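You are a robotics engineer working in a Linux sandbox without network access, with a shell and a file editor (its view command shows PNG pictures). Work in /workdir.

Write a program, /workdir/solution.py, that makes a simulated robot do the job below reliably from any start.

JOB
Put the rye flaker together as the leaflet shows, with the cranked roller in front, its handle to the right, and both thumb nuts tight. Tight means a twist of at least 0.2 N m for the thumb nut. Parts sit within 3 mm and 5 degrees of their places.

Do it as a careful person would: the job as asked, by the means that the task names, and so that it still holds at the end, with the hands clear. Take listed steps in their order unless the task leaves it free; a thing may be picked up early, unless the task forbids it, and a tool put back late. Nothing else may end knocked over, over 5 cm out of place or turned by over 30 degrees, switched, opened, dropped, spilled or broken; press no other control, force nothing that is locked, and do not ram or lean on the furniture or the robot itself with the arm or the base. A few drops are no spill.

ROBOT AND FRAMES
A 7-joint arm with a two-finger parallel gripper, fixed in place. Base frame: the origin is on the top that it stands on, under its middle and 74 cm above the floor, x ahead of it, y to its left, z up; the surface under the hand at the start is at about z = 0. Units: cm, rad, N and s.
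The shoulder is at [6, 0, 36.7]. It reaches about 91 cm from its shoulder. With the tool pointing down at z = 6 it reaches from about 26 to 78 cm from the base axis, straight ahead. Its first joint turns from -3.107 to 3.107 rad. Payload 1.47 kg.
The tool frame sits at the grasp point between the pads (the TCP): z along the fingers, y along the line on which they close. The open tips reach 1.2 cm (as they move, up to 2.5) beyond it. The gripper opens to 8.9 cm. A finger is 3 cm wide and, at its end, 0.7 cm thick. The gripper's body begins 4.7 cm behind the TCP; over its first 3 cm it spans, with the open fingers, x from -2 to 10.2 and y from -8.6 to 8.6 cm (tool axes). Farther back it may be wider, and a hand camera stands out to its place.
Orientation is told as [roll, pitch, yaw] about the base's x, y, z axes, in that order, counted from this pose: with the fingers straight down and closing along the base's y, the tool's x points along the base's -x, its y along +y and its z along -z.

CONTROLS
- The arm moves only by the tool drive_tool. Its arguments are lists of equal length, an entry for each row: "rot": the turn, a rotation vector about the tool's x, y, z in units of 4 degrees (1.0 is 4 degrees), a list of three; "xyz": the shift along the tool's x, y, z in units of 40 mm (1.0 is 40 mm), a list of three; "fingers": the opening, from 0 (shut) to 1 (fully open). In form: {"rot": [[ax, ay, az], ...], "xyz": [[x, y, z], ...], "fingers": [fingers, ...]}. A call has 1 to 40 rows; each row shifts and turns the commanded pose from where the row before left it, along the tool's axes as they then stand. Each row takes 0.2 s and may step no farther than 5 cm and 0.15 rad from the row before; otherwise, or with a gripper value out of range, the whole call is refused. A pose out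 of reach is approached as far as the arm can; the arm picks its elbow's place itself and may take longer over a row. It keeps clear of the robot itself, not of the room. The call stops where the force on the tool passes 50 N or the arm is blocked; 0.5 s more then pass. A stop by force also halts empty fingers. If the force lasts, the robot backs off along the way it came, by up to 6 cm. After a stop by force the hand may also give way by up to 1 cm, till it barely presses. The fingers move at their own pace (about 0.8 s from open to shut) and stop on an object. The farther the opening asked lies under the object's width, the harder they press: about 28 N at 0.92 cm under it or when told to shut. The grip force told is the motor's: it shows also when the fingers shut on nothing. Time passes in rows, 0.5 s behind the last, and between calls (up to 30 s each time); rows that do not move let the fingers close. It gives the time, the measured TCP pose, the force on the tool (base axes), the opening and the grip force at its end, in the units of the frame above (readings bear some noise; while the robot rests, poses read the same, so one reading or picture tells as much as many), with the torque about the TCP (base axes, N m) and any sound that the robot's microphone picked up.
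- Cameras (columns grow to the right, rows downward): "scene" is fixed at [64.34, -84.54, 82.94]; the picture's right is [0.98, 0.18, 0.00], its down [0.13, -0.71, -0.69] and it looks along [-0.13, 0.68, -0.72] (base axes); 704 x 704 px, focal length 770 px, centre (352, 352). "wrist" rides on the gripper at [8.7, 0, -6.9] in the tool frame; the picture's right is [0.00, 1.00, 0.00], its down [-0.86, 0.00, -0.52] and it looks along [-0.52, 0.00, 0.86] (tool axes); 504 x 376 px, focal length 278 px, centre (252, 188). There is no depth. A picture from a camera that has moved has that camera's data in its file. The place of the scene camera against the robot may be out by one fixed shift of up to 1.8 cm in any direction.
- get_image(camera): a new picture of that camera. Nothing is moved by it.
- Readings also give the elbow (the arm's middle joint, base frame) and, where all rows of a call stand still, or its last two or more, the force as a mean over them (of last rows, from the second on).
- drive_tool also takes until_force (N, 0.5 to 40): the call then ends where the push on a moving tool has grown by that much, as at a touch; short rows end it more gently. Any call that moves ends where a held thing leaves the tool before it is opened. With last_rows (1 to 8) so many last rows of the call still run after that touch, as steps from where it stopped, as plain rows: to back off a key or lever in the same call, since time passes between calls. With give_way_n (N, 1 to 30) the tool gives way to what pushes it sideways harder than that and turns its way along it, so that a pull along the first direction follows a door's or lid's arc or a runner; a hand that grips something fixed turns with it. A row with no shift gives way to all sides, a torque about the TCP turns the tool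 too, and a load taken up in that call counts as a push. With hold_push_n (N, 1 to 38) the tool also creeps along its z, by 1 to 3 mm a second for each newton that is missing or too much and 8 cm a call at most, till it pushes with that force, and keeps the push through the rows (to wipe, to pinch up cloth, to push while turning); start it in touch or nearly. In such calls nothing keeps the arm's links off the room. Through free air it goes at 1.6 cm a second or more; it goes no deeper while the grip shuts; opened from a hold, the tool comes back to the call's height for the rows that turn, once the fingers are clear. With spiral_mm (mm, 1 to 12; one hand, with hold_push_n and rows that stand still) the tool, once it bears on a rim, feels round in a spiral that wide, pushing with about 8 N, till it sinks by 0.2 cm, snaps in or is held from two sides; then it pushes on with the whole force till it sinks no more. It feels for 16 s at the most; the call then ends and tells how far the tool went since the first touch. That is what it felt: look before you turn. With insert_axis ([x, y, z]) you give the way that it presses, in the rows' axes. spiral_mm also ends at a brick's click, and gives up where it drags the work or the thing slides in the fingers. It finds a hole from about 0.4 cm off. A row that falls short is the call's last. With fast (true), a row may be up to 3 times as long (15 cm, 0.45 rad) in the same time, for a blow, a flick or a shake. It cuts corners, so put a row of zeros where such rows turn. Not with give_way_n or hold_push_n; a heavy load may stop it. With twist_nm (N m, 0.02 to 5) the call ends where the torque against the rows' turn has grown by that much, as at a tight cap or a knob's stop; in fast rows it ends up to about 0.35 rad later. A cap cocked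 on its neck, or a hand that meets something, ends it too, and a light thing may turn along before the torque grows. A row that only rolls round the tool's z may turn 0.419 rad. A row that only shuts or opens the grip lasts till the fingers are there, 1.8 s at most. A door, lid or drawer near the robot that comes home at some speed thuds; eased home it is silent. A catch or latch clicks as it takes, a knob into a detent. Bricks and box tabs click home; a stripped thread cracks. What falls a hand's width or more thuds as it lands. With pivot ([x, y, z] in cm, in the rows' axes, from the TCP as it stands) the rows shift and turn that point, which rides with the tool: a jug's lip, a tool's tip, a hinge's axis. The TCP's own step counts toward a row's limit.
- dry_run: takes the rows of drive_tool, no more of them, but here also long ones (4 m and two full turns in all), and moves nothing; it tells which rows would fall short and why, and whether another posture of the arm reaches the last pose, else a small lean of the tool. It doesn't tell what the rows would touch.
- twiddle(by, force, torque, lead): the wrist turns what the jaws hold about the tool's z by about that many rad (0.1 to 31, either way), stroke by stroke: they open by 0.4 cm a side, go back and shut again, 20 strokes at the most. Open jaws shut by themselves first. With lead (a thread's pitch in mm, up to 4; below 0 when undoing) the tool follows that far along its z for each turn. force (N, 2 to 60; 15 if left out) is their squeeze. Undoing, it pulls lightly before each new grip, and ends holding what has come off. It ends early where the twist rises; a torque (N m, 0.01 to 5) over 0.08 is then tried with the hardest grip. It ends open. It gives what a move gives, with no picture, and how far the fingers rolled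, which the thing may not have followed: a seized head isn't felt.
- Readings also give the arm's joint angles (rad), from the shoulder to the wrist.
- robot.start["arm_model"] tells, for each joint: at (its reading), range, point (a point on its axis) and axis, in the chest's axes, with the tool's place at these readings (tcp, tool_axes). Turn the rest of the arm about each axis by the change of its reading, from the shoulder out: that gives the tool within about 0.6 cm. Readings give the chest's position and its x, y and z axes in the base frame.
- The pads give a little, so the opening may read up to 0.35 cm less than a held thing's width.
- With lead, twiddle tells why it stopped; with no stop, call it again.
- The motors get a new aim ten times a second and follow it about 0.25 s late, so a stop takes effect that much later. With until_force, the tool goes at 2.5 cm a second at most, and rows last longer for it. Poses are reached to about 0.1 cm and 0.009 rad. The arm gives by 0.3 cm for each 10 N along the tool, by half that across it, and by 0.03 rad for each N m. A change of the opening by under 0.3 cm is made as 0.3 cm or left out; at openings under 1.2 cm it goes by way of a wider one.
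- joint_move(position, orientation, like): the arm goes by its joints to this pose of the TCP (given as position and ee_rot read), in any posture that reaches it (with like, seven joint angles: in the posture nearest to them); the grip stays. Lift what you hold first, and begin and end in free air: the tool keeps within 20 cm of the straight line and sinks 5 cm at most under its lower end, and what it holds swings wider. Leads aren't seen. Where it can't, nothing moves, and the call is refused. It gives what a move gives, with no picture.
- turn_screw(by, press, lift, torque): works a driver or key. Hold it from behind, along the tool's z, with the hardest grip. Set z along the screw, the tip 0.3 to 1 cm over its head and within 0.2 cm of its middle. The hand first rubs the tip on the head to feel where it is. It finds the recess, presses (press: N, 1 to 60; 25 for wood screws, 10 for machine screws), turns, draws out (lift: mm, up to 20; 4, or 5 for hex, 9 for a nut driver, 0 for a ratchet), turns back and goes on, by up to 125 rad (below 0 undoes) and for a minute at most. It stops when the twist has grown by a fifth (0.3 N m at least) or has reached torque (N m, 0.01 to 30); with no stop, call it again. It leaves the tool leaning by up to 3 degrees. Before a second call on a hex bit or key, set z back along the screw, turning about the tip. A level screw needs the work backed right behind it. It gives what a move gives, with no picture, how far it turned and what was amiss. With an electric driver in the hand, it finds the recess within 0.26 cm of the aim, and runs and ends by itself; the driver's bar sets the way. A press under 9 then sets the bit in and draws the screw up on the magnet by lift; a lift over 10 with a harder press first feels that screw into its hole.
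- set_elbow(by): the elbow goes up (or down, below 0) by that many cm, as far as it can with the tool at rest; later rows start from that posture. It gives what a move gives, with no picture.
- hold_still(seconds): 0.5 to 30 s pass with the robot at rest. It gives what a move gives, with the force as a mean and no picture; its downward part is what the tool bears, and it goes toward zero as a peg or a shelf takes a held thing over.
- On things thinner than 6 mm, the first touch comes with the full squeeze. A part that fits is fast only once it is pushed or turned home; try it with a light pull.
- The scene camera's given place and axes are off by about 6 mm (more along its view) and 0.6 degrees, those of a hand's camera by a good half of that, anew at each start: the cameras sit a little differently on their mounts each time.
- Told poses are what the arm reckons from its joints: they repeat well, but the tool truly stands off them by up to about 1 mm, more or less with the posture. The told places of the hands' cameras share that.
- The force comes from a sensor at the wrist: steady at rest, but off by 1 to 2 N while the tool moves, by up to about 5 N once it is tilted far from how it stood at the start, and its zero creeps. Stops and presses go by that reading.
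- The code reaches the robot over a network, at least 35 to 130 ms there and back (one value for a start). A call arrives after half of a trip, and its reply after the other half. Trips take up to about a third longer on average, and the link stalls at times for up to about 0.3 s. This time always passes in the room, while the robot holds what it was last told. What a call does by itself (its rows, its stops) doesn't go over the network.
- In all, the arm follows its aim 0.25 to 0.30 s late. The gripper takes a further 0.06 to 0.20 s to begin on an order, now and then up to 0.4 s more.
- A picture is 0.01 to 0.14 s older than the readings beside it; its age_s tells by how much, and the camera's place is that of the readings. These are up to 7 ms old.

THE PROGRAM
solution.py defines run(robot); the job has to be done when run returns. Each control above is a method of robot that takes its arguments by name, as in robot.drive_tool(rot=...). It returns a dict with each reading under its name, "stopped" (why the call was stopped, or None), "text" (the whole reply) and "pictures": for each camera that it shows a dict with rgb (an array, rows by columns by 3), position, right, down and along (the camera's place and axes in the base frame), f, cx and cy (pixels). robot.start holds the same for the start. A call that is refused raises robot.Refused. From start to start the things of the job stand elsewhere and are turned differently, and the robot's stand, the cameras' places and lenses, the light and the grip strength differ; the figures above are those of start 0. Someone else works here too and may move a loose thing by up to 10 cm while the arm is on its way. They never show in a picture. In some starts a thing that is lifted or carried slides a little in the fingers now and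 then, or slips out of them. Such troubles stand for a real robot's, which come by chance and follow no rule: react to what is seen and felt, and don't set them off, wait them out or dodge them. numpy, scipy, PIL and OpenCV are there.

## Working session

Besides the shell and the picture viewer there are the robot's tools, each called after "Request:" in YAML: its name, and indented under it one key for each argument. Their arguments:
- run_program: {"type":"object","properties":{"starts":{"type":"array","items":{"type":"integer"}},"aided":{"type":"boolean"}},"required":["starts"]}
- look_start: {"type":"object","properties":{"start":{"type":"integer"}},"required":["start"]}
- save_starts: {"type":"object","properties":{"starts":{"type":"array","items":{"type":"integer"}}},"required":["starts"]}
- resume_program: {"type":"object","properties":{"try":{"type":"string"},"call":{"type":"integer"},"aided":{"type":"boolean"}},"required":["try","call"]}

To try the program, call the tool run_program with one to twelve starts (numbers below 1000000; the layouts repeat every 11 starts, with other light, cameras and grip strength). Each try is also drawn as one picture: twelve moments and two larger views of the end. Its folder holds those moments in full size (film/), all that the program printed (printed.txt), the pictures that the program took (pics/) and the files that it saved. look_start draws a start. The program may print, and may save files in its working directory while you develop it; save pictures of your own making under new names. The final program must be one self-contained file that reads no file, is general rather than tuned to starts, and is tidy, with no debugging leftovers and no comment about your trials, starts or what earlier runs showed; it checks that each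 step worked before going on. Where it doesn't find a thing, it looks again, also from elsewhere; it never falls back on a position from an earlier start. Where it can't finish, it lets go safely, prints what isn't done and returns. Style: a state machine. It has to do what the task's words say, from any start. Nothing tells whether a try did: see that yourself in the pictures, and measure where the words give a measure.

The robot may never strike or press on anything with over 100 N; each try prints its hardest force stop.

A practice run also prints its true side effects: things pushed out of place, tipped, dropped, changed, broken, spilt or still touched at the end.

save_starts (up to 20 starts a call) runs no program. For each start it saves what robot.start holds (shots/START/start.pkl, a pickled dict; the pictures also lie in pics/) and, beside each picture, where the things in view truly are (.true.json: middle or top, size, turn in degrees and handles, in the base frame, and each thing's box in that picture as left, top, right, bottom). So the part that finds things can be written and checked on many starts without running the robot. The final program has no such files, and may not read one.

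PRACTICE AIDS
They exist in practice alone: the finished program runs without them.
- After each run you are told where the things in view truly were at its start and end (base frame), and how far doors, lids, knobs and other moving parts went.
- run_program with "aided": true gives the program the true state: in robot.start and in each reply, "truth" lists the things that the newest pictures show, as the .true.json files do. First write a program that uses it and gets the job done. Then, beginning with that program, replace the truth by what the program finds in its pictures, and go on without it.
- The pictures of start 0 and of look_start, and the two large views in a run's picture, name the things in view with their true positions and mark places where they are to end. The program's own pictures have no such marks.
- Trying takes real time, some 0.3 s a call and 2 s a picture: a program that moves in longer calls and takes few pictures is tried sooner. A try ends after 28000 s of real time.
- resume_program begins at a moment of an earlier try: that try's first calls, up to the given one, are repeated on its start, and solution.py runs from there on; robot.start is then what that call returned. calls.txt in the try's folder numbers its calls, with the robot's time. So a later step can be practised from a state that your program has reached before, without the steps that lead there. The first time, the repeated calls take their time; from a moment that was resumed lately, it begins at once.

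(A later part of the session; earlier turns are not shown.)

```bash
cd /workdir && cat src/i_eyes.py
```

```text
# ---------------------------------------------------------------- finding and measuring

# Rings of pictures round the arm: radius, spacing and offset. The later ones fill the gaps of the first.
SCANS = (((30, 0.7, 0.0), (66, 0.42, 0.0)), ((48, 0.6, 0.3), (80, 0.35, 0.2)), ((20, 0.8, 0.4), (58, 0.4, 0.1)))
SLANTS = (0.1, 0.3, 0.5, 0.7, 0.9)  # pitches of the hand for a look from the side
SEARCH_ORDER = ("plate", "catcher", "hopper", "cranked roller", "plain roller", "bearing", "panel", "keeper", "nut")


class Eyes:
    """Keeps the world up to date from the hand camera's pictures."""

    def __init__(self, hand):
        self.hand, self.world = hand, hand.world
        self.views = []  # the pictures taken since something was last moved
        self.scans = itertools.cycle(SCANS)

    def scan(self):
        """Take pictures of the whole table from high up."""
        hand, world = self.hand, self.world
        targets = [tuple(placed(spin(2, a), (radius, 0, 0)) + world.joints.shoulder * (1, 1, 0))
                   for radius, spacing, first in next(self.scans) for a in np.arange(first - 2.8, 2.8, spacing)]
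        while on_table := [target for target in targets if world.inside_rim(target) > 2]:
            target = min(on_table, key=lambda at: np.linalg.norm(at - hand.arm.tool[:3, 3]))
            targets.remove(target)
            for view in hand.look_at(np.array(target), 46.0):
                self.views.append(view)
                world.add_table(view)

    def look_round(self, at, distance, turns):
        for turn in turns:
            self.views += self.hand.look_at(at, distance, turns=(turn, turn - 0.5, turn + 0.5), pitches=SLANTS)

    def spot_leaflet(self):
        """Its foot covers a wide patch of the table, whose top shows before it and to both sides."""
        world, tried, starts = self.world, [], []
        under = [(x, y, 0) for x in np.linspace(-18, 18, 9) for y in (3, 7, 11)]
        beside = [(x, -2, 0) for x in np.linspace(-20, 20, 11)] + [(s * 23, y, 0) for s in SIDES for y in (0, 4, 8)]
        cells = world.cells()
        cells = cells[(np.abs(world.covered(cells) - 1) < 0.8) & (np.linalg.norm(cells, axis=1) > 25)]
        for yaw in np.arange(0, 2 * PI, 0.07):
            foot, around = (cells[:, None] + placed(spin(2, yaw), points) for points in (under, beside))
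            hidden = (world.covered(foot) > 1.5) & (world.inside_rim(foot) > 0)
            merit = hidden.mean(1) * (world.covered(around) < 1.5).mean(1)
            tried += [(merit[k], yaw, *cells[k, :2]) for k in np.argsort(merit)[-3:]]
        for _, yaw, x, y in sorted(tried, reverse=True):
            T = upright(x, y, yaw)
            if len(starts) < 8 and all(gap(T, U)[0] > 3 or gap(T, U)[1] > 0.15 for U in starts):
                starts.append(T)
        T, _ = self.fit_leaflet(starts)
        T, score = self.fit_leaflet([T @ pose((x, y, 0)) for x in (0, -4, 4) for y in (0, -2.5)])
        if score > DOUBTFUL:
            world.things.append(Thing("leaflet", T))
            world.square_walls()

    def fit_leaflet(self, starts):
        """The best fit of its lower edges from these poses on; the score counts both edges and colour."""
        shape, outlines = SHAPES["leaflet"], [view.silhouette for view in self.views]
        fits = [fit(shape, fit(shape, T, outlines, slack=5.0)[0], outlines, slack=2.0) for T in starts]
        return best_of((T, np.sqrt(edges * coloured("leaflet", T, self.views, ()))) for T, edges in fits)

    def calibrate(self, frame, views):
        """Fit the camera's mount to pictures of the frame from all sides. False if they don't agree."""
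        mount = self.hand.mount
        for start in sorted(itertools.product((0, -0.7, 0.7), repeat=3), key=np.linalg.norm)[:7]:
            mount[:], T = pose(start), frame.T
            for slack in (2.0, 1.5, 1.0, 0.6, 0.3):
                T, score = fit(frame.shape, T, views, slack=slack, calibrate=True)
            if score > 0.7:
                frame.T = T
                return True
        mount[:] = np.eye(4)
        return False

    def search(self, kind, cells, ways, views, but=()):
        return Search(kind, views, self.world.shapes(but)).among(cells, ways)

    def spot(self, kind, cells):
        """Add an upright thing to the world if the pictures show one; a doubtful one is seen from closer."""
        T, score = self.search(kind, cells, [np.eye(4)], self.views)
        if DOUBTFUL < score < 0.68:
            middle = placed(T, SHAPES[kind].middle)
            self.look_round(middle, 30.0, (-0.9, 0.9))
            T, score = self.search(kind, self.world.cells(middle, 4.0), [np.eye(4)], self.views)
        if score > LIKELY:
            self.world.things.append(Thing(kind, same_way(kind, T, T, self.views, self.world.shapes())))
        return score > LIKELY

    def spot_fallen(self, kind, cells):
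        """The same for a part that may lie in any way, on the table or on other things."""
        world, shape, tried = self.world, SHAPES[kind], []
        T, score = self.search(kind, cells, lies(kind), self.views)
        on_table = [placed(T, shape.middle)] if score > DOUBTFUL else []
        for at in itertools.chain(on_table, Hunt(kind, self.views, world.things).places(cells)):
            if all(np.linalg.norm(at - other) > shape.radius for other in tried):
                tried.append(at)
                self.look_round(at, 30.0, (-0.9, 0.9))
                if thing := self.make_out(kind, at):
                    world.things.append(thing)
                    return True
        return False

    def make_out(self, kind, at):
        """The fallen part that the nearest pictures show at this place, or None."""
        views = sorted(self.views, key=lambda view: np.linalg.norm(view.eye - at) + 99 * ~view.sees(at[None])[0])[:5]
        shape, others = SHAPES[kind], self.world.shapes()
        flat, score = self.search(kind, self.world.cells(at, 4.0), lies(kind), views)
        free, merit = Hunt(kind, views, self.world.things).near(at)
        rival = max(evidence(shape, flat, views, others), 0) if score > LIKELY else 0
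        propped = merit > LIKELY and evidence(shape, free, views, others) > 1.2 * rival + 20
        if not propped and score < LIKELY:
            return None
        T = free if propped else flat
        thing = Thing(kind, same_way(kind, T, rim_up(T, views) if kind == "catcher" else T, views, others))
        thing.fallen, thing.propped = True, propped
        return thing

    def spot_riders(self, carrier, fallen):
        """Which of its parts a carrier holds in which slot; one that has fallen may only seem to be there."""
        world = self.world
        search = Search(carrier.kind, self.views, world.shapes([carrier]))
        T, score = search.likeliest([search.settle(carrier.T, 1.0), search.near(carrier.at, np.eye(4))])
        if score > LIKELY:
            world.move(carrier, closest_turn(carrier.kind, T, carrier.T))
        for kind in CARRIED[carrier.kind][0]:
            others, shifts = world.shapes(), (0, -1, 1, -2, 2, -3, 3) if kind == "panel" else (0,)
            slots = [slot @ pose((x, 0, 0)) for slot in world.free_slots(carrier) for x in shifts]
            slots = [T for T in slots if kind in world.missing() and marked(kind, T, self.views, others)]
            if slots:
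                T, score = best_of(fit_in_slot(SHAPES[kind], T, self.views, others) for T in slots)
                if score > (LIKELY if kind in fallen else 0.35) and coloured(kind, T, self.views, others) > 0.4:
                    world.things.append(Thing(kind, T, carrier))

    def spot_parts(self, cells, fallen):
        """Find the missing parts; `fallen` names the kinds that may lie in any way."""
        world = self.world
        for kind, (kinds, _) in CARRIED.items():
            if set(kinds) & set(world.missing()) and (world.one(kind) or self.spot(kind, cells)):
                self.spot_riders(world.one(kind), fallen)
        for kind in SEARCH_ORDER:
            if kind in fallen or kind not in CARRIER:
                while kind in world.missing() and (self.spot_fallen if kind in fallen else self.spot)(kind, cells):
                    pass

    def measure(self, thing, view):
        """Bring a thing's pose up to date; False if it is not there."""
        world = self.world
        if thing.carrier:
            if not self.measure(thing.carrier, view):
                return False
            thing.T, score = fit_in_slot(thing.shape, thing.T, [view], world.shapes([thing]))
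            return score > 0.4 and coloured(thing.kind, thing.T, [view], world.shapes([thing])) > 0.3
        if thing.propped:
            thing.T, _ = fit(thing.shape, thing.T, [view], world.shapes([thing]), 0.4, IN_SEAT, pose(thing.middle))
            return likeness(thing.kind, thing.T, [view], world.shapes([thing])) > DOUBTFUL
        if thing.kind == "frame" and self.measure_frame(view):
            return True
        search = Search(thing.kind, [view], world.shapes([thing]))
        ways = lies(thing.kind) if thing.fallen else [np.eye(4)]
        middle = thing.middle * (1, 1, 0)
        T, score = search.likeliest([search.settle(thing.T, 0.5)] + [search.near(middle, lie) for lie in ways])
        if score < SURE:
            T, score = best_of([(T, score), self.search(thing.kind, world.cells(middle, 13.0), ways, [view], [thing])])
        found = score > LIKELY
        if not found:  # the search is blind where other things stand behind this one, or where it shines
            T, edges = fit(thing.shape, thing.T, [view], search.others, 0.5)
            found = edges > 0.8 or likeness(thing.kind, T, [view], search.others) > SURE
        if found:
            world.move(thing, same_way(thing.kind, T, thing.T, [view], search.others))
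        return found

    def measure_frame(self, view):
        """Refine the frame's pose if the picture shows enough of it; False if it is not there."""
        frame = self.world.one("frame")
        others = self.world.shapes([frame])
        shown = len(visible_edges(frame.shape, frame.T, view, others)[0])
        T, score = fit(frame.shape, frame.T, [view], others, 0.35)
        if shown < 250:
            return shown < 60 or score > 0.3
        if score > 0.45:
            self.world.move(frame, T)
        return score > 0.45

    def still_there(self, thing, view):
        T, score = fit(thing.shape, thing.T, [view], self.world.shapes([thing]), 0.4, IN_SEAT)
        return score > 0.35 and gap(T, thing.T)[0] < 0.5

    def notice_changes(self, view, but):
        """Follow the other things that have been moved out of this picture's places. True if there are any."""
        world, changed = self.world, False
        for thing in [thing for thing in world.things if thing not in but and not thing.carrier]:
            if view.sees(thing.middle[None])[0] and thing.kind != "leaflet":
                search = Search(thing.kind, [view], world.shapes([thing, *world.riders(thing)]))
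                if search.has_gone(thing.T) and not self.still_there(thing, view):
                    changed = True
                    if not self.measure(thing, view) and thing.kind != "frame":
                        self.hand.lose(thing, thing.middle)
        return changed

    def fit_in_guides(self, kind, seat, views, others):
        """The best pose of a part in its seat or on the way into it, and its score."""
        out, most = (-self.world.one("frame").T[:3, 1], 10.0) if kind == "catcher" else (UP, 3.5)
        fits = [fit(SHAPES[kind], shifted(seat, far * out), views, others, 0.3, IN_SEAT)
                for far in np.arange(0, most, 0.6)]
        T, score = best_of((T, score + 0.08 * (gap(T, seat)[0] < 0.25)) for T, score in fits)
        return same_way(kind, T, seat, views, others), score

    def in_seat(self, thing, step, views):
        """Whether a part sits in its seat; if not, it gets the pose in which it is seen, or is lost."""
        seat = closest_turn(thing.kind, self.world.one("frame").T @ pose(step.seat), thing.T)
        T, score = self.fit_in_guides(thing.kind, seat, views, self.world.shapes([thing]))
        far, angle = gap(T, seat)
        if score < 0.4:
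            self.hand.lose(thing, seat[:3, 3])
            return False
        swings = thing.kind in ("cranked roller", "plain roller", "nut")
        seated = far < 0.35 and (angle < 0.07 or swings)
        thing.T = seat if seated else T
        return seated
```

```bash
cd /workdir && cat src/f_world.py src/h_hand.py
```

```text
# ---------------------------------------------------------------- what stands where

MAP = 160  # how far the map of the table reaches from the base


class Thing:
    def __init__(self, kind, T, carrier=None):
        self.kind, self.shape, self.T = kind, SHAPES[kind], T
        self.carrier = carrier  # the rest, holder or frame that it sits in
        self.fallen = False  # it may lie in any way
        self.propped = False  # it lies on or against something

    @property
    def at(self):
        return self.T[:3, 3]

    @property
    def middle(self):
        return placed(self.T, self.shape.middle)


class World:
    """The things, the table and the walls, as far as they are known."""

    def __init__(self, joints):
        self.joints = joints
        self.things = []
        self.seated = {}  # the part in each finished step's seat
        self.unknown = 28.0  # things that have not been recognised may stand this high
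        self.table = np.zeros((0, 2))
        self.table_gaps = None
        self.rim = self.walls = np.zeros((0, 3))

    def all(self, kind):
        return [thing for thing in self.things if thing.kind == kind]

    def one(self, kind):
        return next(iter(self.all(kind)), None)

    def loose(self, kind):
        return [thing for thing in self.all(kind) if thing not in self.seated.values()]

    def missing(self):
        wanted = collections.Counter(step.kind for step in STEPS)
        return list((wanted - collections.Counter(thing.kind for thing in self.things)).elements())

    def forget(self, thing):
        self.things = [other for other in self.things if thing not in (other, other.carrier)]

    def riders(self, carrier):
        return [thing for thing in self.things if thing.carrier is carrier]

    def free_slots(self, carrier):
        """The poses in which the rest or the holder could take a part."""
        slots = [carrier.T @ pose(slot) for slot in CARRIED[carrier.kind][1]]
        slots = [T for T in slots if all(gap(T, rider.T)[0] > 2 for rider in self.riders(carrier))]
        return [T @ spin(2, angle) for T in slots for angle in (0, PI)]

    def shapes(self, but=()):
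        return [(thing.shape, thing.T) for thing in self.things if thing not in but]

    def move(self, thing, T):
        for rider in self.riders(thing):
            rider.T = T @ inverse(thing.T) @ rider.T
        thing.T = T

    def add_table(self, view):
        """Widen the known table. Till the leaflet tells where its front is, all its edges count as walls."""
        self.table = np.unique(np.round(np.vstack([self.table, view.table_points()]) * 2) / 2, axis=0)
        self.rim = self.walls = ConvexHull(self.table).equations
        unseen = np.ones((2 * MAP + 1, 2 * MAP + 1), np.uint8)
        x, y = np.clip(np.round(self.table).astype(int) + MAP, 0, 2 * MAP).T
        unseen[y, x] = 0
        self.table_gaps = cv2.distanceTransform(unseen, cv2.DIST_L2, 3)
        if self.one("leaflet"):
            self.square_walls()

    def square_walls(self):
        along, back = self.one("leaflet").T[:2, :2].T
        self.walls = np.array([(*n, -np.max(self.table @ n)) for n in (along, -along, back)])

    def inside_rim(self, points):
        return -np.max(np.asarray(points)[..., :2] @ self.rim[:, :2].T + self.rim[:, 2], axis=-1)

    def cells(self, centre=None, radius=95.0):
        """Places on the table, a centimetre apart."""
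        centre = self.joints.shoulder if centre is None else centre
        steps = np.arange(-radius, radius + 1)
        cells = np.array(np.meshgrid(steps, steps, [0.0])).reshape(3, -1).T
        cells = cells[np.linalg.norm(cells, axis=1) <= radius] + (centre[0], centre[1], 0)
        return cells[self.inside_rim(cells) > 0]

    def covered(self, points):
        """How far each point is from the nearest place where the table's top was seen."""
        return pick(self.table_gaps, points[..., :2] + MAP)

    def clearance(self, cells, but=()):
        """How far each of these places on the table is from the nearest known thing."""
        nearest = [placed(T, np.clip(placed(inverse(T), cells), box.low, box.high)) for box, T in self.shapes(but)]
        return np.linalg.norm((np.array(nearest) - cells)[..., :2], axis=2).min(0)

    def strange_places(self):
        """Places where something that was not recognised hides the table."""
        cells = self.cells(radius=75.0)
        cells = cells[(self.covered(cells) > 2.5) & (np.linalg.norm(cells, axis=1) > 30)]
        return cells[self.clearance(cells) > 3]

    def hides(self, eye, point, but):
        return any(shape.crossing(placed(inverse(T), eye), placed(inverse(T), [point]), 0.3)[0] < 1
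                   for shape, T in self.shapes(but) + [(STAND, np.eye(4))])

    def room(self, shape, T, but=(), most=3.0):
        """The least room round a placed shape, the table left aside."""
        corners = placed(T, shape.corners)
        least = min(most, -np.max(corners[:, :2] @ self.walls[:, :2].T + self.walls[:, 2]) - 1.5)
        for other, U in self.shapes(but) + [(STAND, np.eye(4))]:
            least = apart(shape, T, other, U, least) if least > -1 else least
        return least

    def hand_room(self, T, width, but=(), most=3.0):
        """The least room round the hand; its body is counted with a margin."""
        fingers = finger_shape(width)
        return min(self.room(fingers, T, but, most), placed(T, fingers.corners)[:, 2].min(),
                   self.room(BODY, T, but, most + 0.5) - 0.5, placed(T, BODY.corners)[:, 2].min() - 0.5)

    def arm_room(self, q, but=()):
        balls = self.joints.balls(q)
        least = min(balls[:, 2].min(), -np.max(balls[:4, :2] @ self.walls[:, :2].T + self.walls[:, 2]) - 1.5)
        for other, U in self.shapes(but):
            least = other.nearest(placed(inverse(U), balls), least)
        return least - 6.0


# ---------------------------------------------------------------- moving with and without a part

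MOST_SLIDE = 3.0  # how far a part may slide down in the fingers and still hang in them


class Trouble(Exception):
    """A step has gone wrong."""


class Hand:
    """The arm's moves round the known things, and the part that it holds."""

    def __init__(self, robot):
        self.robot, self.arm = robot, Arm(robot)
        self.world = World(self.arm.joints)
        self.planner = Planner(self.world)
        self.mount = np.eye(4)  # how the camera sits, against how it is told to
        self.load = None  # the held thing and its grip
        self.looks = None  # its shape, with the edges that showed when it was gripped
        self.gripped = 0.0  # the opening at which the fingers stopped on it
        self.unloaded = np.zeros(3)  # the force that is read while it touches nothing
        self.lost = None  # where a thing went missing

    def lose(self, thing, where):
        self.world.forget(thing)
        self.lost = where * (1, 1, 0)

    def check_load(self):
        shut_on = self.gripped > 0.3 and self.arm.width < self.gripped - min(0.6, 0.6 * self.gripped)
        if self.load and (self.arm.let_go or shut_on):
            thing, self.load = self.load[0], None
            self.lose(thing, self.arm.tool[:3, 3])
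            raise Trouble(f"the {thing.kind} has left the fingers")

    def line(self, T, **options):
        there = max(gap(self.arm.aim, T)) < 1e-3 or self.arm.line(T, **options)
        self.check_load()
        if not there:
            raise Trouble("a straight move fell short")

    def feel(self, T, force, speed):
        touched = self.arm.feel(T, force, speed)
        self.check_load()
        return touched

    def climb(self):
        """Go high over the table, away from the walls and from the arm itself."""
        arm, world = self.arm, self.world
        cells = world.cells(radius=55.0)
        cramped = np.maximum(18 - world.inside_rim(cells), 0) + np.maximum(38 - arm.joints.radius(cells.T), 0)
        roomy = cells[np.argmin(np.linalg.norm(cells - arm.aim[:3, 3], axis=1) + 5 * cramped)]
        for x, y in (arm.aim[:2, 3], roomy[:2]):
            arm.line(pose((x, y, 36.0), arm.aim[:3, :3]))
        arm.unwind()

    def travel(self, goal, detour=True):
        """Go to a pose over all that stands between."""
        arm, joints, planner = self.arm, self.arm.joints, self.planner
        for _ in range(6):
            route = planner.route(arm.aim, arm.q, goal, arm.width, self.load)
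            if route is None:
                break
            up, down, q_end = route
            for T in up:
                self.line(T)
            if planner.sweep_is_clear(arm.q, q_end, arm.width, self.load, MODEL_ERROR):  # from the posture it took
                return self.swing_and_sink(down, q_end)
        if not detour:
            planner.barred.append(goal)
            raise Trouble("no free way")
        bearing = (joints.bearing(goal[:3, 3]) + joints.bearing(arm.aim[:3, 3])) / 2
        self.travel(tool_pose(joints.shoulder + placed(spin(2, bearing), (44, 0, 0)), bearing + PI), False)
        return self.travel(goal, False)

    def swing_and_sink(self, down, q_end):
        """Swing to the top of a way down, where the arm has this posture, and follow that way."""
        arm = self.arm
        pieces = int(np.abs((q_end - arm.q) * (1, 1, 1, 1, 0.7, 1, 0.2)).max() / 1.2) + 1
        for k, q in enumerate(np.linspace(arm.q, q_end, pieces + 1)[1:], 1):
            there = arm.swing(down[-1] if k == pieces else arm.joints.forward(q)[0], q)
            self.check_load()
            if not there:
                self.planner.barred.append(down[0])
                raise Trouble("the arm would not swing there")
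        for T in down[-2::-1]:
            self.line(T, settle=int(T is down[0]))

    def look(self):
        arm = self.arm
        view = View(self.robot.get_image(camera="wrist")["pictures"]["wrist"], self.mount)
        arm.aim = view.told @ inverse(HAND_CAMERA)
        view.blockers = [(finger_shape(arm.width), arm.aim), (STAND, np.eye(4))]
        if self.load:
            self.load[0].T = arm.aim @ self.load[1].hold
        return view

    def look_at(self, target, distance, **options):
        """A list with a picture of the target, or an empty one if the camera can't get there."""
        self.arm.grip(FULL_OPEN)
        for T in itertools.islice(self.planner.viewpoints(target, distance, **options), 3):
            try:
                self.travel(T, detour=False)
            except Trouble:
                continue
            return [self.look()]
        return []

    def close_on(self, thing, grip):
        """Shut the fingers on the thing between them."""
        arm, planned = self.arm, grip.tool(thing.T)
        arm.grip(grip.width - 1.2)
        arm.rest(2)
        empty = arm.width < 0.1 and grip.width > 0.3
        if empty or not -0.5 < arm.width - grip.width < 0.3:
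            raise Trouble(f"the fingers missed the {thing.kind}")
        view = self.look()
        off = inverse(planned) @ arm.aim
        grip.hold = pose(-off[:3, 3] * (1, 0, 1)) @ spin(1, -turn_vector(off[:3, :3])[1]) @ grip.hold
        T, others = arm.aim @ grip.hold, self.world.shapes([thing])
        shown, whole = (len(visible_edges(thing.shape, T, view, hiding)[0]) for hiding in (others, ()))
        self.looks = thing.shape
        if shown > 0.6 * whole:
            if fit(thing.shape, T, [view], others, 0.3, IN_HAND, arm.aim)[1] < 0.3:
                raise Trouble(f"the {thing.kind} is not in the fingers as it should be")
            self.looks = traced(thing.shape, T, view, others)
        self.load, self.gripped, thing.carrier = (thing, grip), arm.width, None

    def let_go(self, T, carrier):
        """Leave the held part at this pose and rise."""
        self.check_load()
        (thing, grip), self.load = self.load, None
        thing.T, thing.carrier, thing.propped = T, carrier, False
        self.arm.grip(grip.loose)
        self.arm.rest(1)
        self.line(shifted(self.arm.aim, APPROACH * UP), speed=10.0, settle=1)

    def follow_slide(self, view):
        """Correct the grip if the part has slid between the fingers. True if it has."""
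        (thing, grip), tool = self.load, self.arm.aim
        held = tool @ grip.hold
        sagged, sag = best_of(fit(self.looks, shifted(held, -far * UP), [view], (), 0.2, SAGGED)
                              for far in np.arange(0.1, MOST_SLIDE, 0.3))
        fits = [(held, agreement(self.looks, held, [view]) + 0.16), (sagged, sag + 0.08)]
        if self.looks is not thing.shape and len(self.looks.points) > 200:
            fits += [fit(self.looks, T, [view], (), far, SLIPPED, tool) for T in (held, sagged) for far in (0.3, 1.0)]
        thing.T, score = best_of(fits)
        if score < 0.4:
            raise Trouble(f"the {thing.kind} is not in the fingers as it should be")
        grip.hold = inverse(tool) @ thing.T
        return thing.T is not held

    def bring(self, T, **options):
        """Move the held part straight to a pose."""
        self.line(self.load[1].tool(T), **options)

    def left_to(self, T, way):
        """How far the held part still has to go along this way."""
        return (self.load[1].tool(T)[:3, 3] - self.arm.tool[:3, 3]) @ way

    def lead(self, T, within, way=-UP, beyond=0.6):
        """Lead the held part along a way till it rests at T, or `within` that much of it.

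        Where it catches, the hand gives way to the sideways push; where it meets a flat, it tries beside.
        """
        arm, first, before = self.arm, self.arm.aim[:3, 3], np.inf
        beside = (circle(np.zeros(3), way, radius, 6)[0][k] for radius in (0.2, 0.35, 0.5) for k in (0, 3, 1, 4, 2, 5))
        for _ in range(18):
            self.feel(shifted(arm.aim, (self.left_to(T, way) + beyond) * way), 4.0, 2.0)
            left, touch = self.left_to(T, way), arm.aim
            if left < 0.15 or before - 0.05 < left < within:
                return
            arm.drive([shifted(touch, 0.15 * way)] * 3)
            push, before = arm.force - self.unloaded, left
            against = -push @ way
            aside = push + against * way
            if np.linalg.norm(aside) > 0.5 + 0.1 * against:
                step = aside * min(0.03 + 0.04 / np.linalg.norm(aside), 0.14 / np.linalg.norm(aside))
                arm.drive([shifted(touch, step)])
            elif against > 2.5 and left > within:
                step = first + next(beside) - touch[:3, 3]
                arm.drive([shifted(touch, -0.2 * way), shifted(touch, step - (step @ way + 0.2) * way)])
        raise Trouble(f"the {self.load[0].kind} stops {self.left_to(T, way):.1f} cm short of its place")
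```

```bash
cd /workdir && cat src/e_arm.py; cat w/t85.py; cat w/ed.py; cat w/L.py
```

```text
# ---------------------------------------------------------------- the arm

BENT, STRETCHED = 0.75, 0.55  # the least bend of the elbow as a rule, and for a part that is out of reach otherwise


class Joints:
    """Forward and inverse kinematics from the arm's model."""

    def __init__(self, start):
        model, chest = start["arm_model"], np.array(start["chest position"])
        self.zero = np.array(model["at"])
        self.points = np.array(model["point"]) + chest
        self.axes = np.array(model["axis"]) / np.linalg.norm(model["axis"], axis=1, keepdims=True)
        self.tool = pose(model["tcp"] + chest, Rotation.from_matrix(np.array(model["tool_axes"]).T).as_matrix())
        self.shoulder = self.points[0]
        self.low, self.high = np.array(model["range"]).T + [[0.08], [-0.08]]
        self.low[1] = -0.6  # the elbow stays clear of the pole behind the arm
        self.low[3] = BENT

    def forward(self, q):
        """The tool's pose, and a point and the direction of each joint's axis."""
        R, t, points, axes = np.eye(3), np.zeros(3), np.empty((7, 3)), np.empty((7, 3))
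        for i in range(7):
            points[i], axes[i] = R @ self.points[i] + t, R @ self.axes[i]
            R = R @ turned(self.axes[i] * (q[i] - self.zero[i]))
            t = points[i] - R @ self.points[i]
        return pose(t, R) @ self.tool, points, axes

    def bearing(self, at):
        return np.arctan2(at[1] - self.shoulder[1], at[0] - self.shoulder[0])

    def radius(self, at):
        return np.hypot(at[0] - self.shoulder[0], at[1] - self.shoulder[1])

    @staticmethod
    def strain(q):
        """How far a posture is stretched, folded or twisted beyond what is easy."""
        if q is None:
            return np.inf
        excess = (1.1 - q[3], 3 * (q[3] - 2.6), abs(q[2]) - 0.3, q[5] - 1.2, abs(q[6]) - 2.6)
        return np.maximum(excess, 0).sum()

    def may_reach(self, T):
        wrist = T[:3, 3] - 24.7 * T[:3, 2]
        return np.linalg.norm(wrist - self.shoulder) < 72.0 and self.radius(wrist) > 14.2

    def solve(self, T, near=None):
        """Joint angles for a pose, with the elbow up and the wrist unwound; None if out of reach."""
        if not self.may_reach(T):
            return None
        if near is None:
            bearing = self.bearing(T[:3, 3])
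            q = np.array([bearing, 0.4, 0, 2.0, 0, 0.7, wrap(bearing - yaw_of(T))])
        else:
            q = np.array(near, float)
        for step in range(60):
            now, points, axes = self.forward(q)
            miss = np.r_[T[:3, 3] - now[:3, 3], 25 * cv2.Rodrigues(T[:3, :3] @ now[:3, :3].T)[0].ravel()]
            if step >= 8 and np.linalg.norm(miss) < 0.01:
                break
            J = np.hstack([np.cross(axes, now[:3, 3] - points), 25 * axes]).T
            if near is None:
                q[6] = wrap(q[6])
            beyond = q - np.clip(q, self.low + 0.08, self.high - 0.08)
            weight = (np.array([0, 0, 1, 0, 0.6, 0, 0]) + 60 * (beyond != 0)) * (step < 12)
            wish = np.where(beyond != 0, -beyond, -q)
            move = np.linalg.solve(J.T @ J + np.diag(weight + 0.3), J.T @ miss + weight * wish)
            q += move * min(1, 0.4 / (np.abs(move).max() + 1e-9))
        else:
            return None
        return q if np.all((q > self.low) & (q < self.high)) and abs(q[4]) < 2.0 else None

    def balls(self, q):
        """Centres of balls of 5.5 cm radius that cover the wrist and the forearm."""
        T, points, _ = self.forward(q)
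        flange = placed(T, [(0, 0, -18.0), (0, 0, -22.0), (0, 0, -26.0)])
        return np.vstack([flange, np.linspace(points[5], points[3], 8)])


def between(A, B, share):
    turn = turn_vector(A[:3, :3].T @ B[:3, :3])
    return pose(A[:3, 3] + share * (B[:3, 3] - A[:3, 3]), A[:3, :3] @ turned(share * turn))


class Arm:
    """Drives the robot and keeps track of the pose that it was last told."""

    def __init__(self, robot):
        self.robot = robot
        self.joints = Joints(robot.start)
        self.reading = robot.start
        self.aim = self.tool
        self.opening = FULL_OPEN

    @property
    def tool(self):
        turn = Rotation.from_euler("xyz", self.reading["ee_rot"]).as_matrix()
        return pose(self.reading["position"], turn) @ FINGERS_DOWN

    @property
    def q(self):
        return np.array(self.reading["joint angles"])

    @property
    def width(self):
        return self.reading["width"]

    @property
    def force(self):
        return np.array(self.reading["ft_force"])

    @property
    def let_go(self):
        """Whether the last call ended because a held thing left the fingers."""
        return "left" in (self.reading["stopped"] or "")

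    def rows(self, poses):
        rot, xyz, last = [], [], self.aim
        for T in poses:
            step = inverse(last) @ T
            rot.append((np.degrees(turn_vector(step[:3, :3])) / 4).tolist())
            xyz.append((step[:3, 3] / 4).tolist())
            last = T
        return {"rot": rot, "xyz": xyz, "fingers": [self.opening / FULL_OPEN] * len(rot)}

    def drive(self, poses, **options):
        """Run through these poses, a row each. False if the call was stopped."""
        for first in range(0, len(poses), 40):
            part, start = poses[first:first + 40], self.aim
            self.reading = self.robot.drive_tool(**self.rows(part), **options)
            self.aim = part[-1]
            if self.reading["stopped"]:
                self.aim = self.stopped_at(start, part[-1]) if "row's line" in self.reading["stopped"] else self.tool
                return False
        return True

    def stopped_at(self, start, end):
        way = end[:3, 3] - start[:3, 3]
        return between(start, end, way @ (self.tool[:3, 3] - start[:3, 3]) / max(way @ way, 1e-9))

    def line(self, T, speed=16.0, settle=0):
        """Go straight to a pose, starting and ending softly. False if it was not reached."""
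        far, angle = gap(self.aim, T)
        count = int(np.ceil(PI / 2 * max(far / (0.2 * speed), angle / min(0.14, 0.01 * speed), 0.1)))
        shares = (1 - np.cos(np.arange(1, count + 1) * PI / count)) / 2
        if not self.drive([between(self.aim, T, s) for s in shares] + [T] * settle):
            return False
        if gap(self.tool, T)[0] > 0.7:
            self.aim = self.tool
            return False
        return True

    def feel(self, T, force, speed=2.5):
        """Go straight toward a pose till the push has grown by this force. True on a touch."""
        count = int(np.ceil(max(gap(self.aim, T)[0] / (0.2 * speed), 1)))
        return not self.drive([between(self.aim, T, (k + 1) / count) for k in range(count)], until_force=force)

    def swing(self, T, q, halvings=3):
        """Go by the joints, in shorter pieces if the robot refuses. False if it does not get there."""
        angles = Rotation.from_matrix((T @ FINGERS_DOWN)[:3, :3]).as_euler("xyz")
        try:
            self.reading = self.robot.joint_move(position=T[:3, 3].tolist(), orientation=angles.tolist(),
                                                 like=q.tolist())
        except self.robot.Refused:
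            half = (self.q + q) / 2
            pieces = ((self.joints.forward(half)[0], half), (T, q))
            return halvings > 0 and all(self.swing(*piece, halvings - 1) for piece in pieces)
        there = not self.reading["stopped"] and gap(self.tool, T)[0] < 0.7
        self.aim = T if there else self.tool
        return there

    def unwind(self):
        """Turn the wrist to the middle of its range and bring the elbow up; the TCP stays in its place."""
        q = self.q * (1, 1, 1, 1, 1, 1, 0)
        self.swing(self.joints.forward(q)[0], q)
        with contextlib.suppress(self.robot.Refused):
            self.reading = self.robot.set_elbow(by=20.0)
        self.aim = self.tool

    def grip(self, opening):
        self.opening = float(np.clip(opening, 0, FULL_OPEN))
        self.drive([self.aim])

    def rest(self, rows=3):
        """Stand still; gives the mean force."""
        self.drive([self.aim] * rows)
        return self.force

    def roll(self, angle, **options):
        """Turn the tool about its z. False if the call was stopped."""
        count = int(abs(angle) / 0.14) + 1
        return self.drive([self.aim @ spin(2, angle * (k + 1) / count) for k in range(count)], **options)

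    def run_down(self):
        """Turn a nut some turns down its thread, stroke by stroke."""
        self.reading = self.robot.twiddle(by=22.0, force=20.0, torque=MOST_TWIST, lead=NUT_PITCH)
        self.aim, self.opening = self.tool, self.width

    def stroke(self, at, opening):
        """Grip a nut anew with the TCP at this place and turn it on. True if it bears a tight twist."""
        self.roll(-1.5 - self.q[6])
        self.line(tool_pose(at, yaw_of(self.aim @ FINGERS_DOWN)))
        self.grip(0.0)
        self.rest(2)
        self.roll(3.0, twist_nm=TIGHT)
        tight = "torque" in (self.reading["stopped"] or "")
        if tight:
            self.roll(0.4, twist_nm=MOST_TWIST)
        self.grip(opening)
        self.rest(1)
        return tight
exec(open('/workdir/w/L.py').read())
import types
# edges and colour at a seat, seen from the three 'find' pictures: empty seats against filled ones
for r in sorted(glob.glob('/workdir/runs/04[0-8]_*/shots.pkl'))[int(sys.argv[1])::2]:
    run=r.split('/')[3]; sh=load(run+'/')
    if 'things' not in sh[-1]: continue
    for i,p in enumerate(sh[:-3]):
        if p['state']=='find' and sh[i-1]['state'] not in ('find','calibrate') and sh[i+2]['state']=='find':
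            things=[Thing(k,T) for k,T in p['things']]; F=dict(p['things'])['frame']; views=[view(o) for o in sh[i:i+3]]
            if np.linalg.norm((views[0].tool[:3,3]-F[:3,3])[:2])>22: continue
            W=World(None); W.things=things; eyes=Eyes(types.SimpleNamespace(world=W))
            at=lambda s:[t for t in things if t.kind==s.kind and np.linalg.norm(placed(F,s.seat)-t.at)<.5]
            done=[s for s in STEPS if at(s)]; nxt=[s for s in STEPS if not at(s)][:1]
            for s,tag in [(s,'EMPTY') for s in nxt]+[(s,'full') for s in done[-1:]]:
                others=W.shapes(at(s)); seat=F@pose(s.seat)
                T,sc=eyes.fit_in_guides(s.kind,seat,views,others)
                print(tag,s.kind,run,i,'edges %.2f colour %.2f like %.2f far %.2f'%(sc,coloured(s.kind,T,views,others),likeness(s.kind,T,views,others),gap(T,seat)[0]),flush=True)
def sub(f,a,b):
    f='/workdir/src/'+f if '/' not in f else f
    s=open(f).read(); assert s.count(a)==1,(f,a,s.count(a)); open(f,'w').write(s.replace(a,b))
def cut(f,a,b,new):
    f='/workdir/src/'+f if '/' not in f else f
    s=open(f).read(); i=s.index(a); j=s.index(b,i) if b else len(s); open(f,'w').write(s[:i]+new+s[j:])
import os; os.environ['OPENBLAS_NUM_THREADS']='1'
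import sys,glob,pickle,json,time; sys.path.insert(0,'/workdir/w')
from vw import load, mont
for f in sorted(glob.glob(os.environ.get('SRC','/workdir/src')+'/[a-z]_*.py')): exec(compile(open(f).read(),f,'exec'))
np.set_printoptions(precision=2,suppress=True,linewidth=170)
exec('def draw'+open('/workdir/w/dims.py').read().split('def draw')[1].split('def fitdims')[0])
def start(s): return pickle.load(open(f'/workdir/shots/{s}/start.pkl','rb'))
KIND={'flaker frame':'frame','enamel catcher':'catcher','bronze bearing':'bearing','black keeper':'keeper','green panel':'panel','cranked roller':'cranked roller','plain roller':'plain roller','top plate':'plate','copper hopper':'hopper','thumb nut':'nut','panel holder':'holder','roller rest':'rest','leaflet':'leaflet'}
def true_pose(t):
    k=KIND.get(t['name']); 
    if k is None: return None,None
    c=np.array(t['centre'],float); T=upright(c[0],c[1],np.radians(t['yaw']),t['foot_top_z'][0])
    if k=='frame': T=T@pose((0,2.25,0))
    if k=='catcher': T=T@pose((0,1,0))
    if k=='leaflet': T=T@pose((0,-9.65,0))
    if 'roller' in k: T[:3,3]=t['handles'][0]
    return k,T
def truths(shots):
    d={}
    for p in shots:
        for t in p['truth'] or []: d[(t['name'],tuple(np.round(np.array(t['centre'])/2)))]=t
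    return [true_pose(t) for t in d.values() if t['name'] in KIND]
def topview(items,F,ext=28,k=10,label=''):
    im=np.full((2*ext*k,2*ext*k,3),255,np.uint8); B=inverse(F)
    for g in range(-25,26,5):
        c=int((ext+g)*k); cv2.line(im,(c,0),(c,2*ext*k),(225,225,225)); cv2.line(im,(0,c),(2*ext*k,c),(225,225,225))
    for shape,T in items:
        for so in shape.solids:
            P=placed(B@T,so.corners)[:,:2]*(1,-1)
            cv2.polylines(im,[cv2.convexHull(((P+ext)*k).astype(np.int32))],True,(150,60,0),1)
    r=placed(B,(6,0,0))[:2]*(1,-1); cv2.line(im,(ext*k,ext*k),tuple(((r+ext)*k).astype(int)),(0,0,255))
    cv2.putText(im,label,(5,20),0,.7,(0,0,0),2); return im
def rebuild(run,i):
    sh=load(run+'/'); p=sh[i]; st=pickle.load(open('/workdir/runs/%s/start.pkl'%run,'rb')); J=Joints(st); W=World(J); P=Planner(W)
    W.add_table(View(st['pictures']['scene']))
    for o in sh:
        if o['state'] in ('survey','gather','find'): W.add_table(View(o))
    W.things=[Thing(k,T) for k,T in p['things']]
    if W.one('leaflet'): W.square_walls()
    F=W.one('frame')
    for t in W.things:
        for c in W.things:
            if c.kind in CARRIED and t.kind in CARRIED[c.kind][0] and np.linalg.norm((t.at-c.at)[:2])<5: t.carrier=c
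        if F and t is not F and any(s.kind==t.kind and np.linalg.norm(placed(F.T,s.seat)-t.at)<.5 for s in STEPS): t.carrier=F
    for s in STEPS:
        for t in W.things:
            if F and s.kind==t.kind and np.linalg.norm(placed(F.T,s.seat)-t.at)<.5: W.seated[s]=t
    return sh,J,W,P
def view(p):
    v=View(p,p['mount'].copy()); v.tool=v.told@inverse(HAND_CAMERA); v.blockers=[(finger_shape(p['width']),v.tool),(STAND,np.eye(4))]; return v
```

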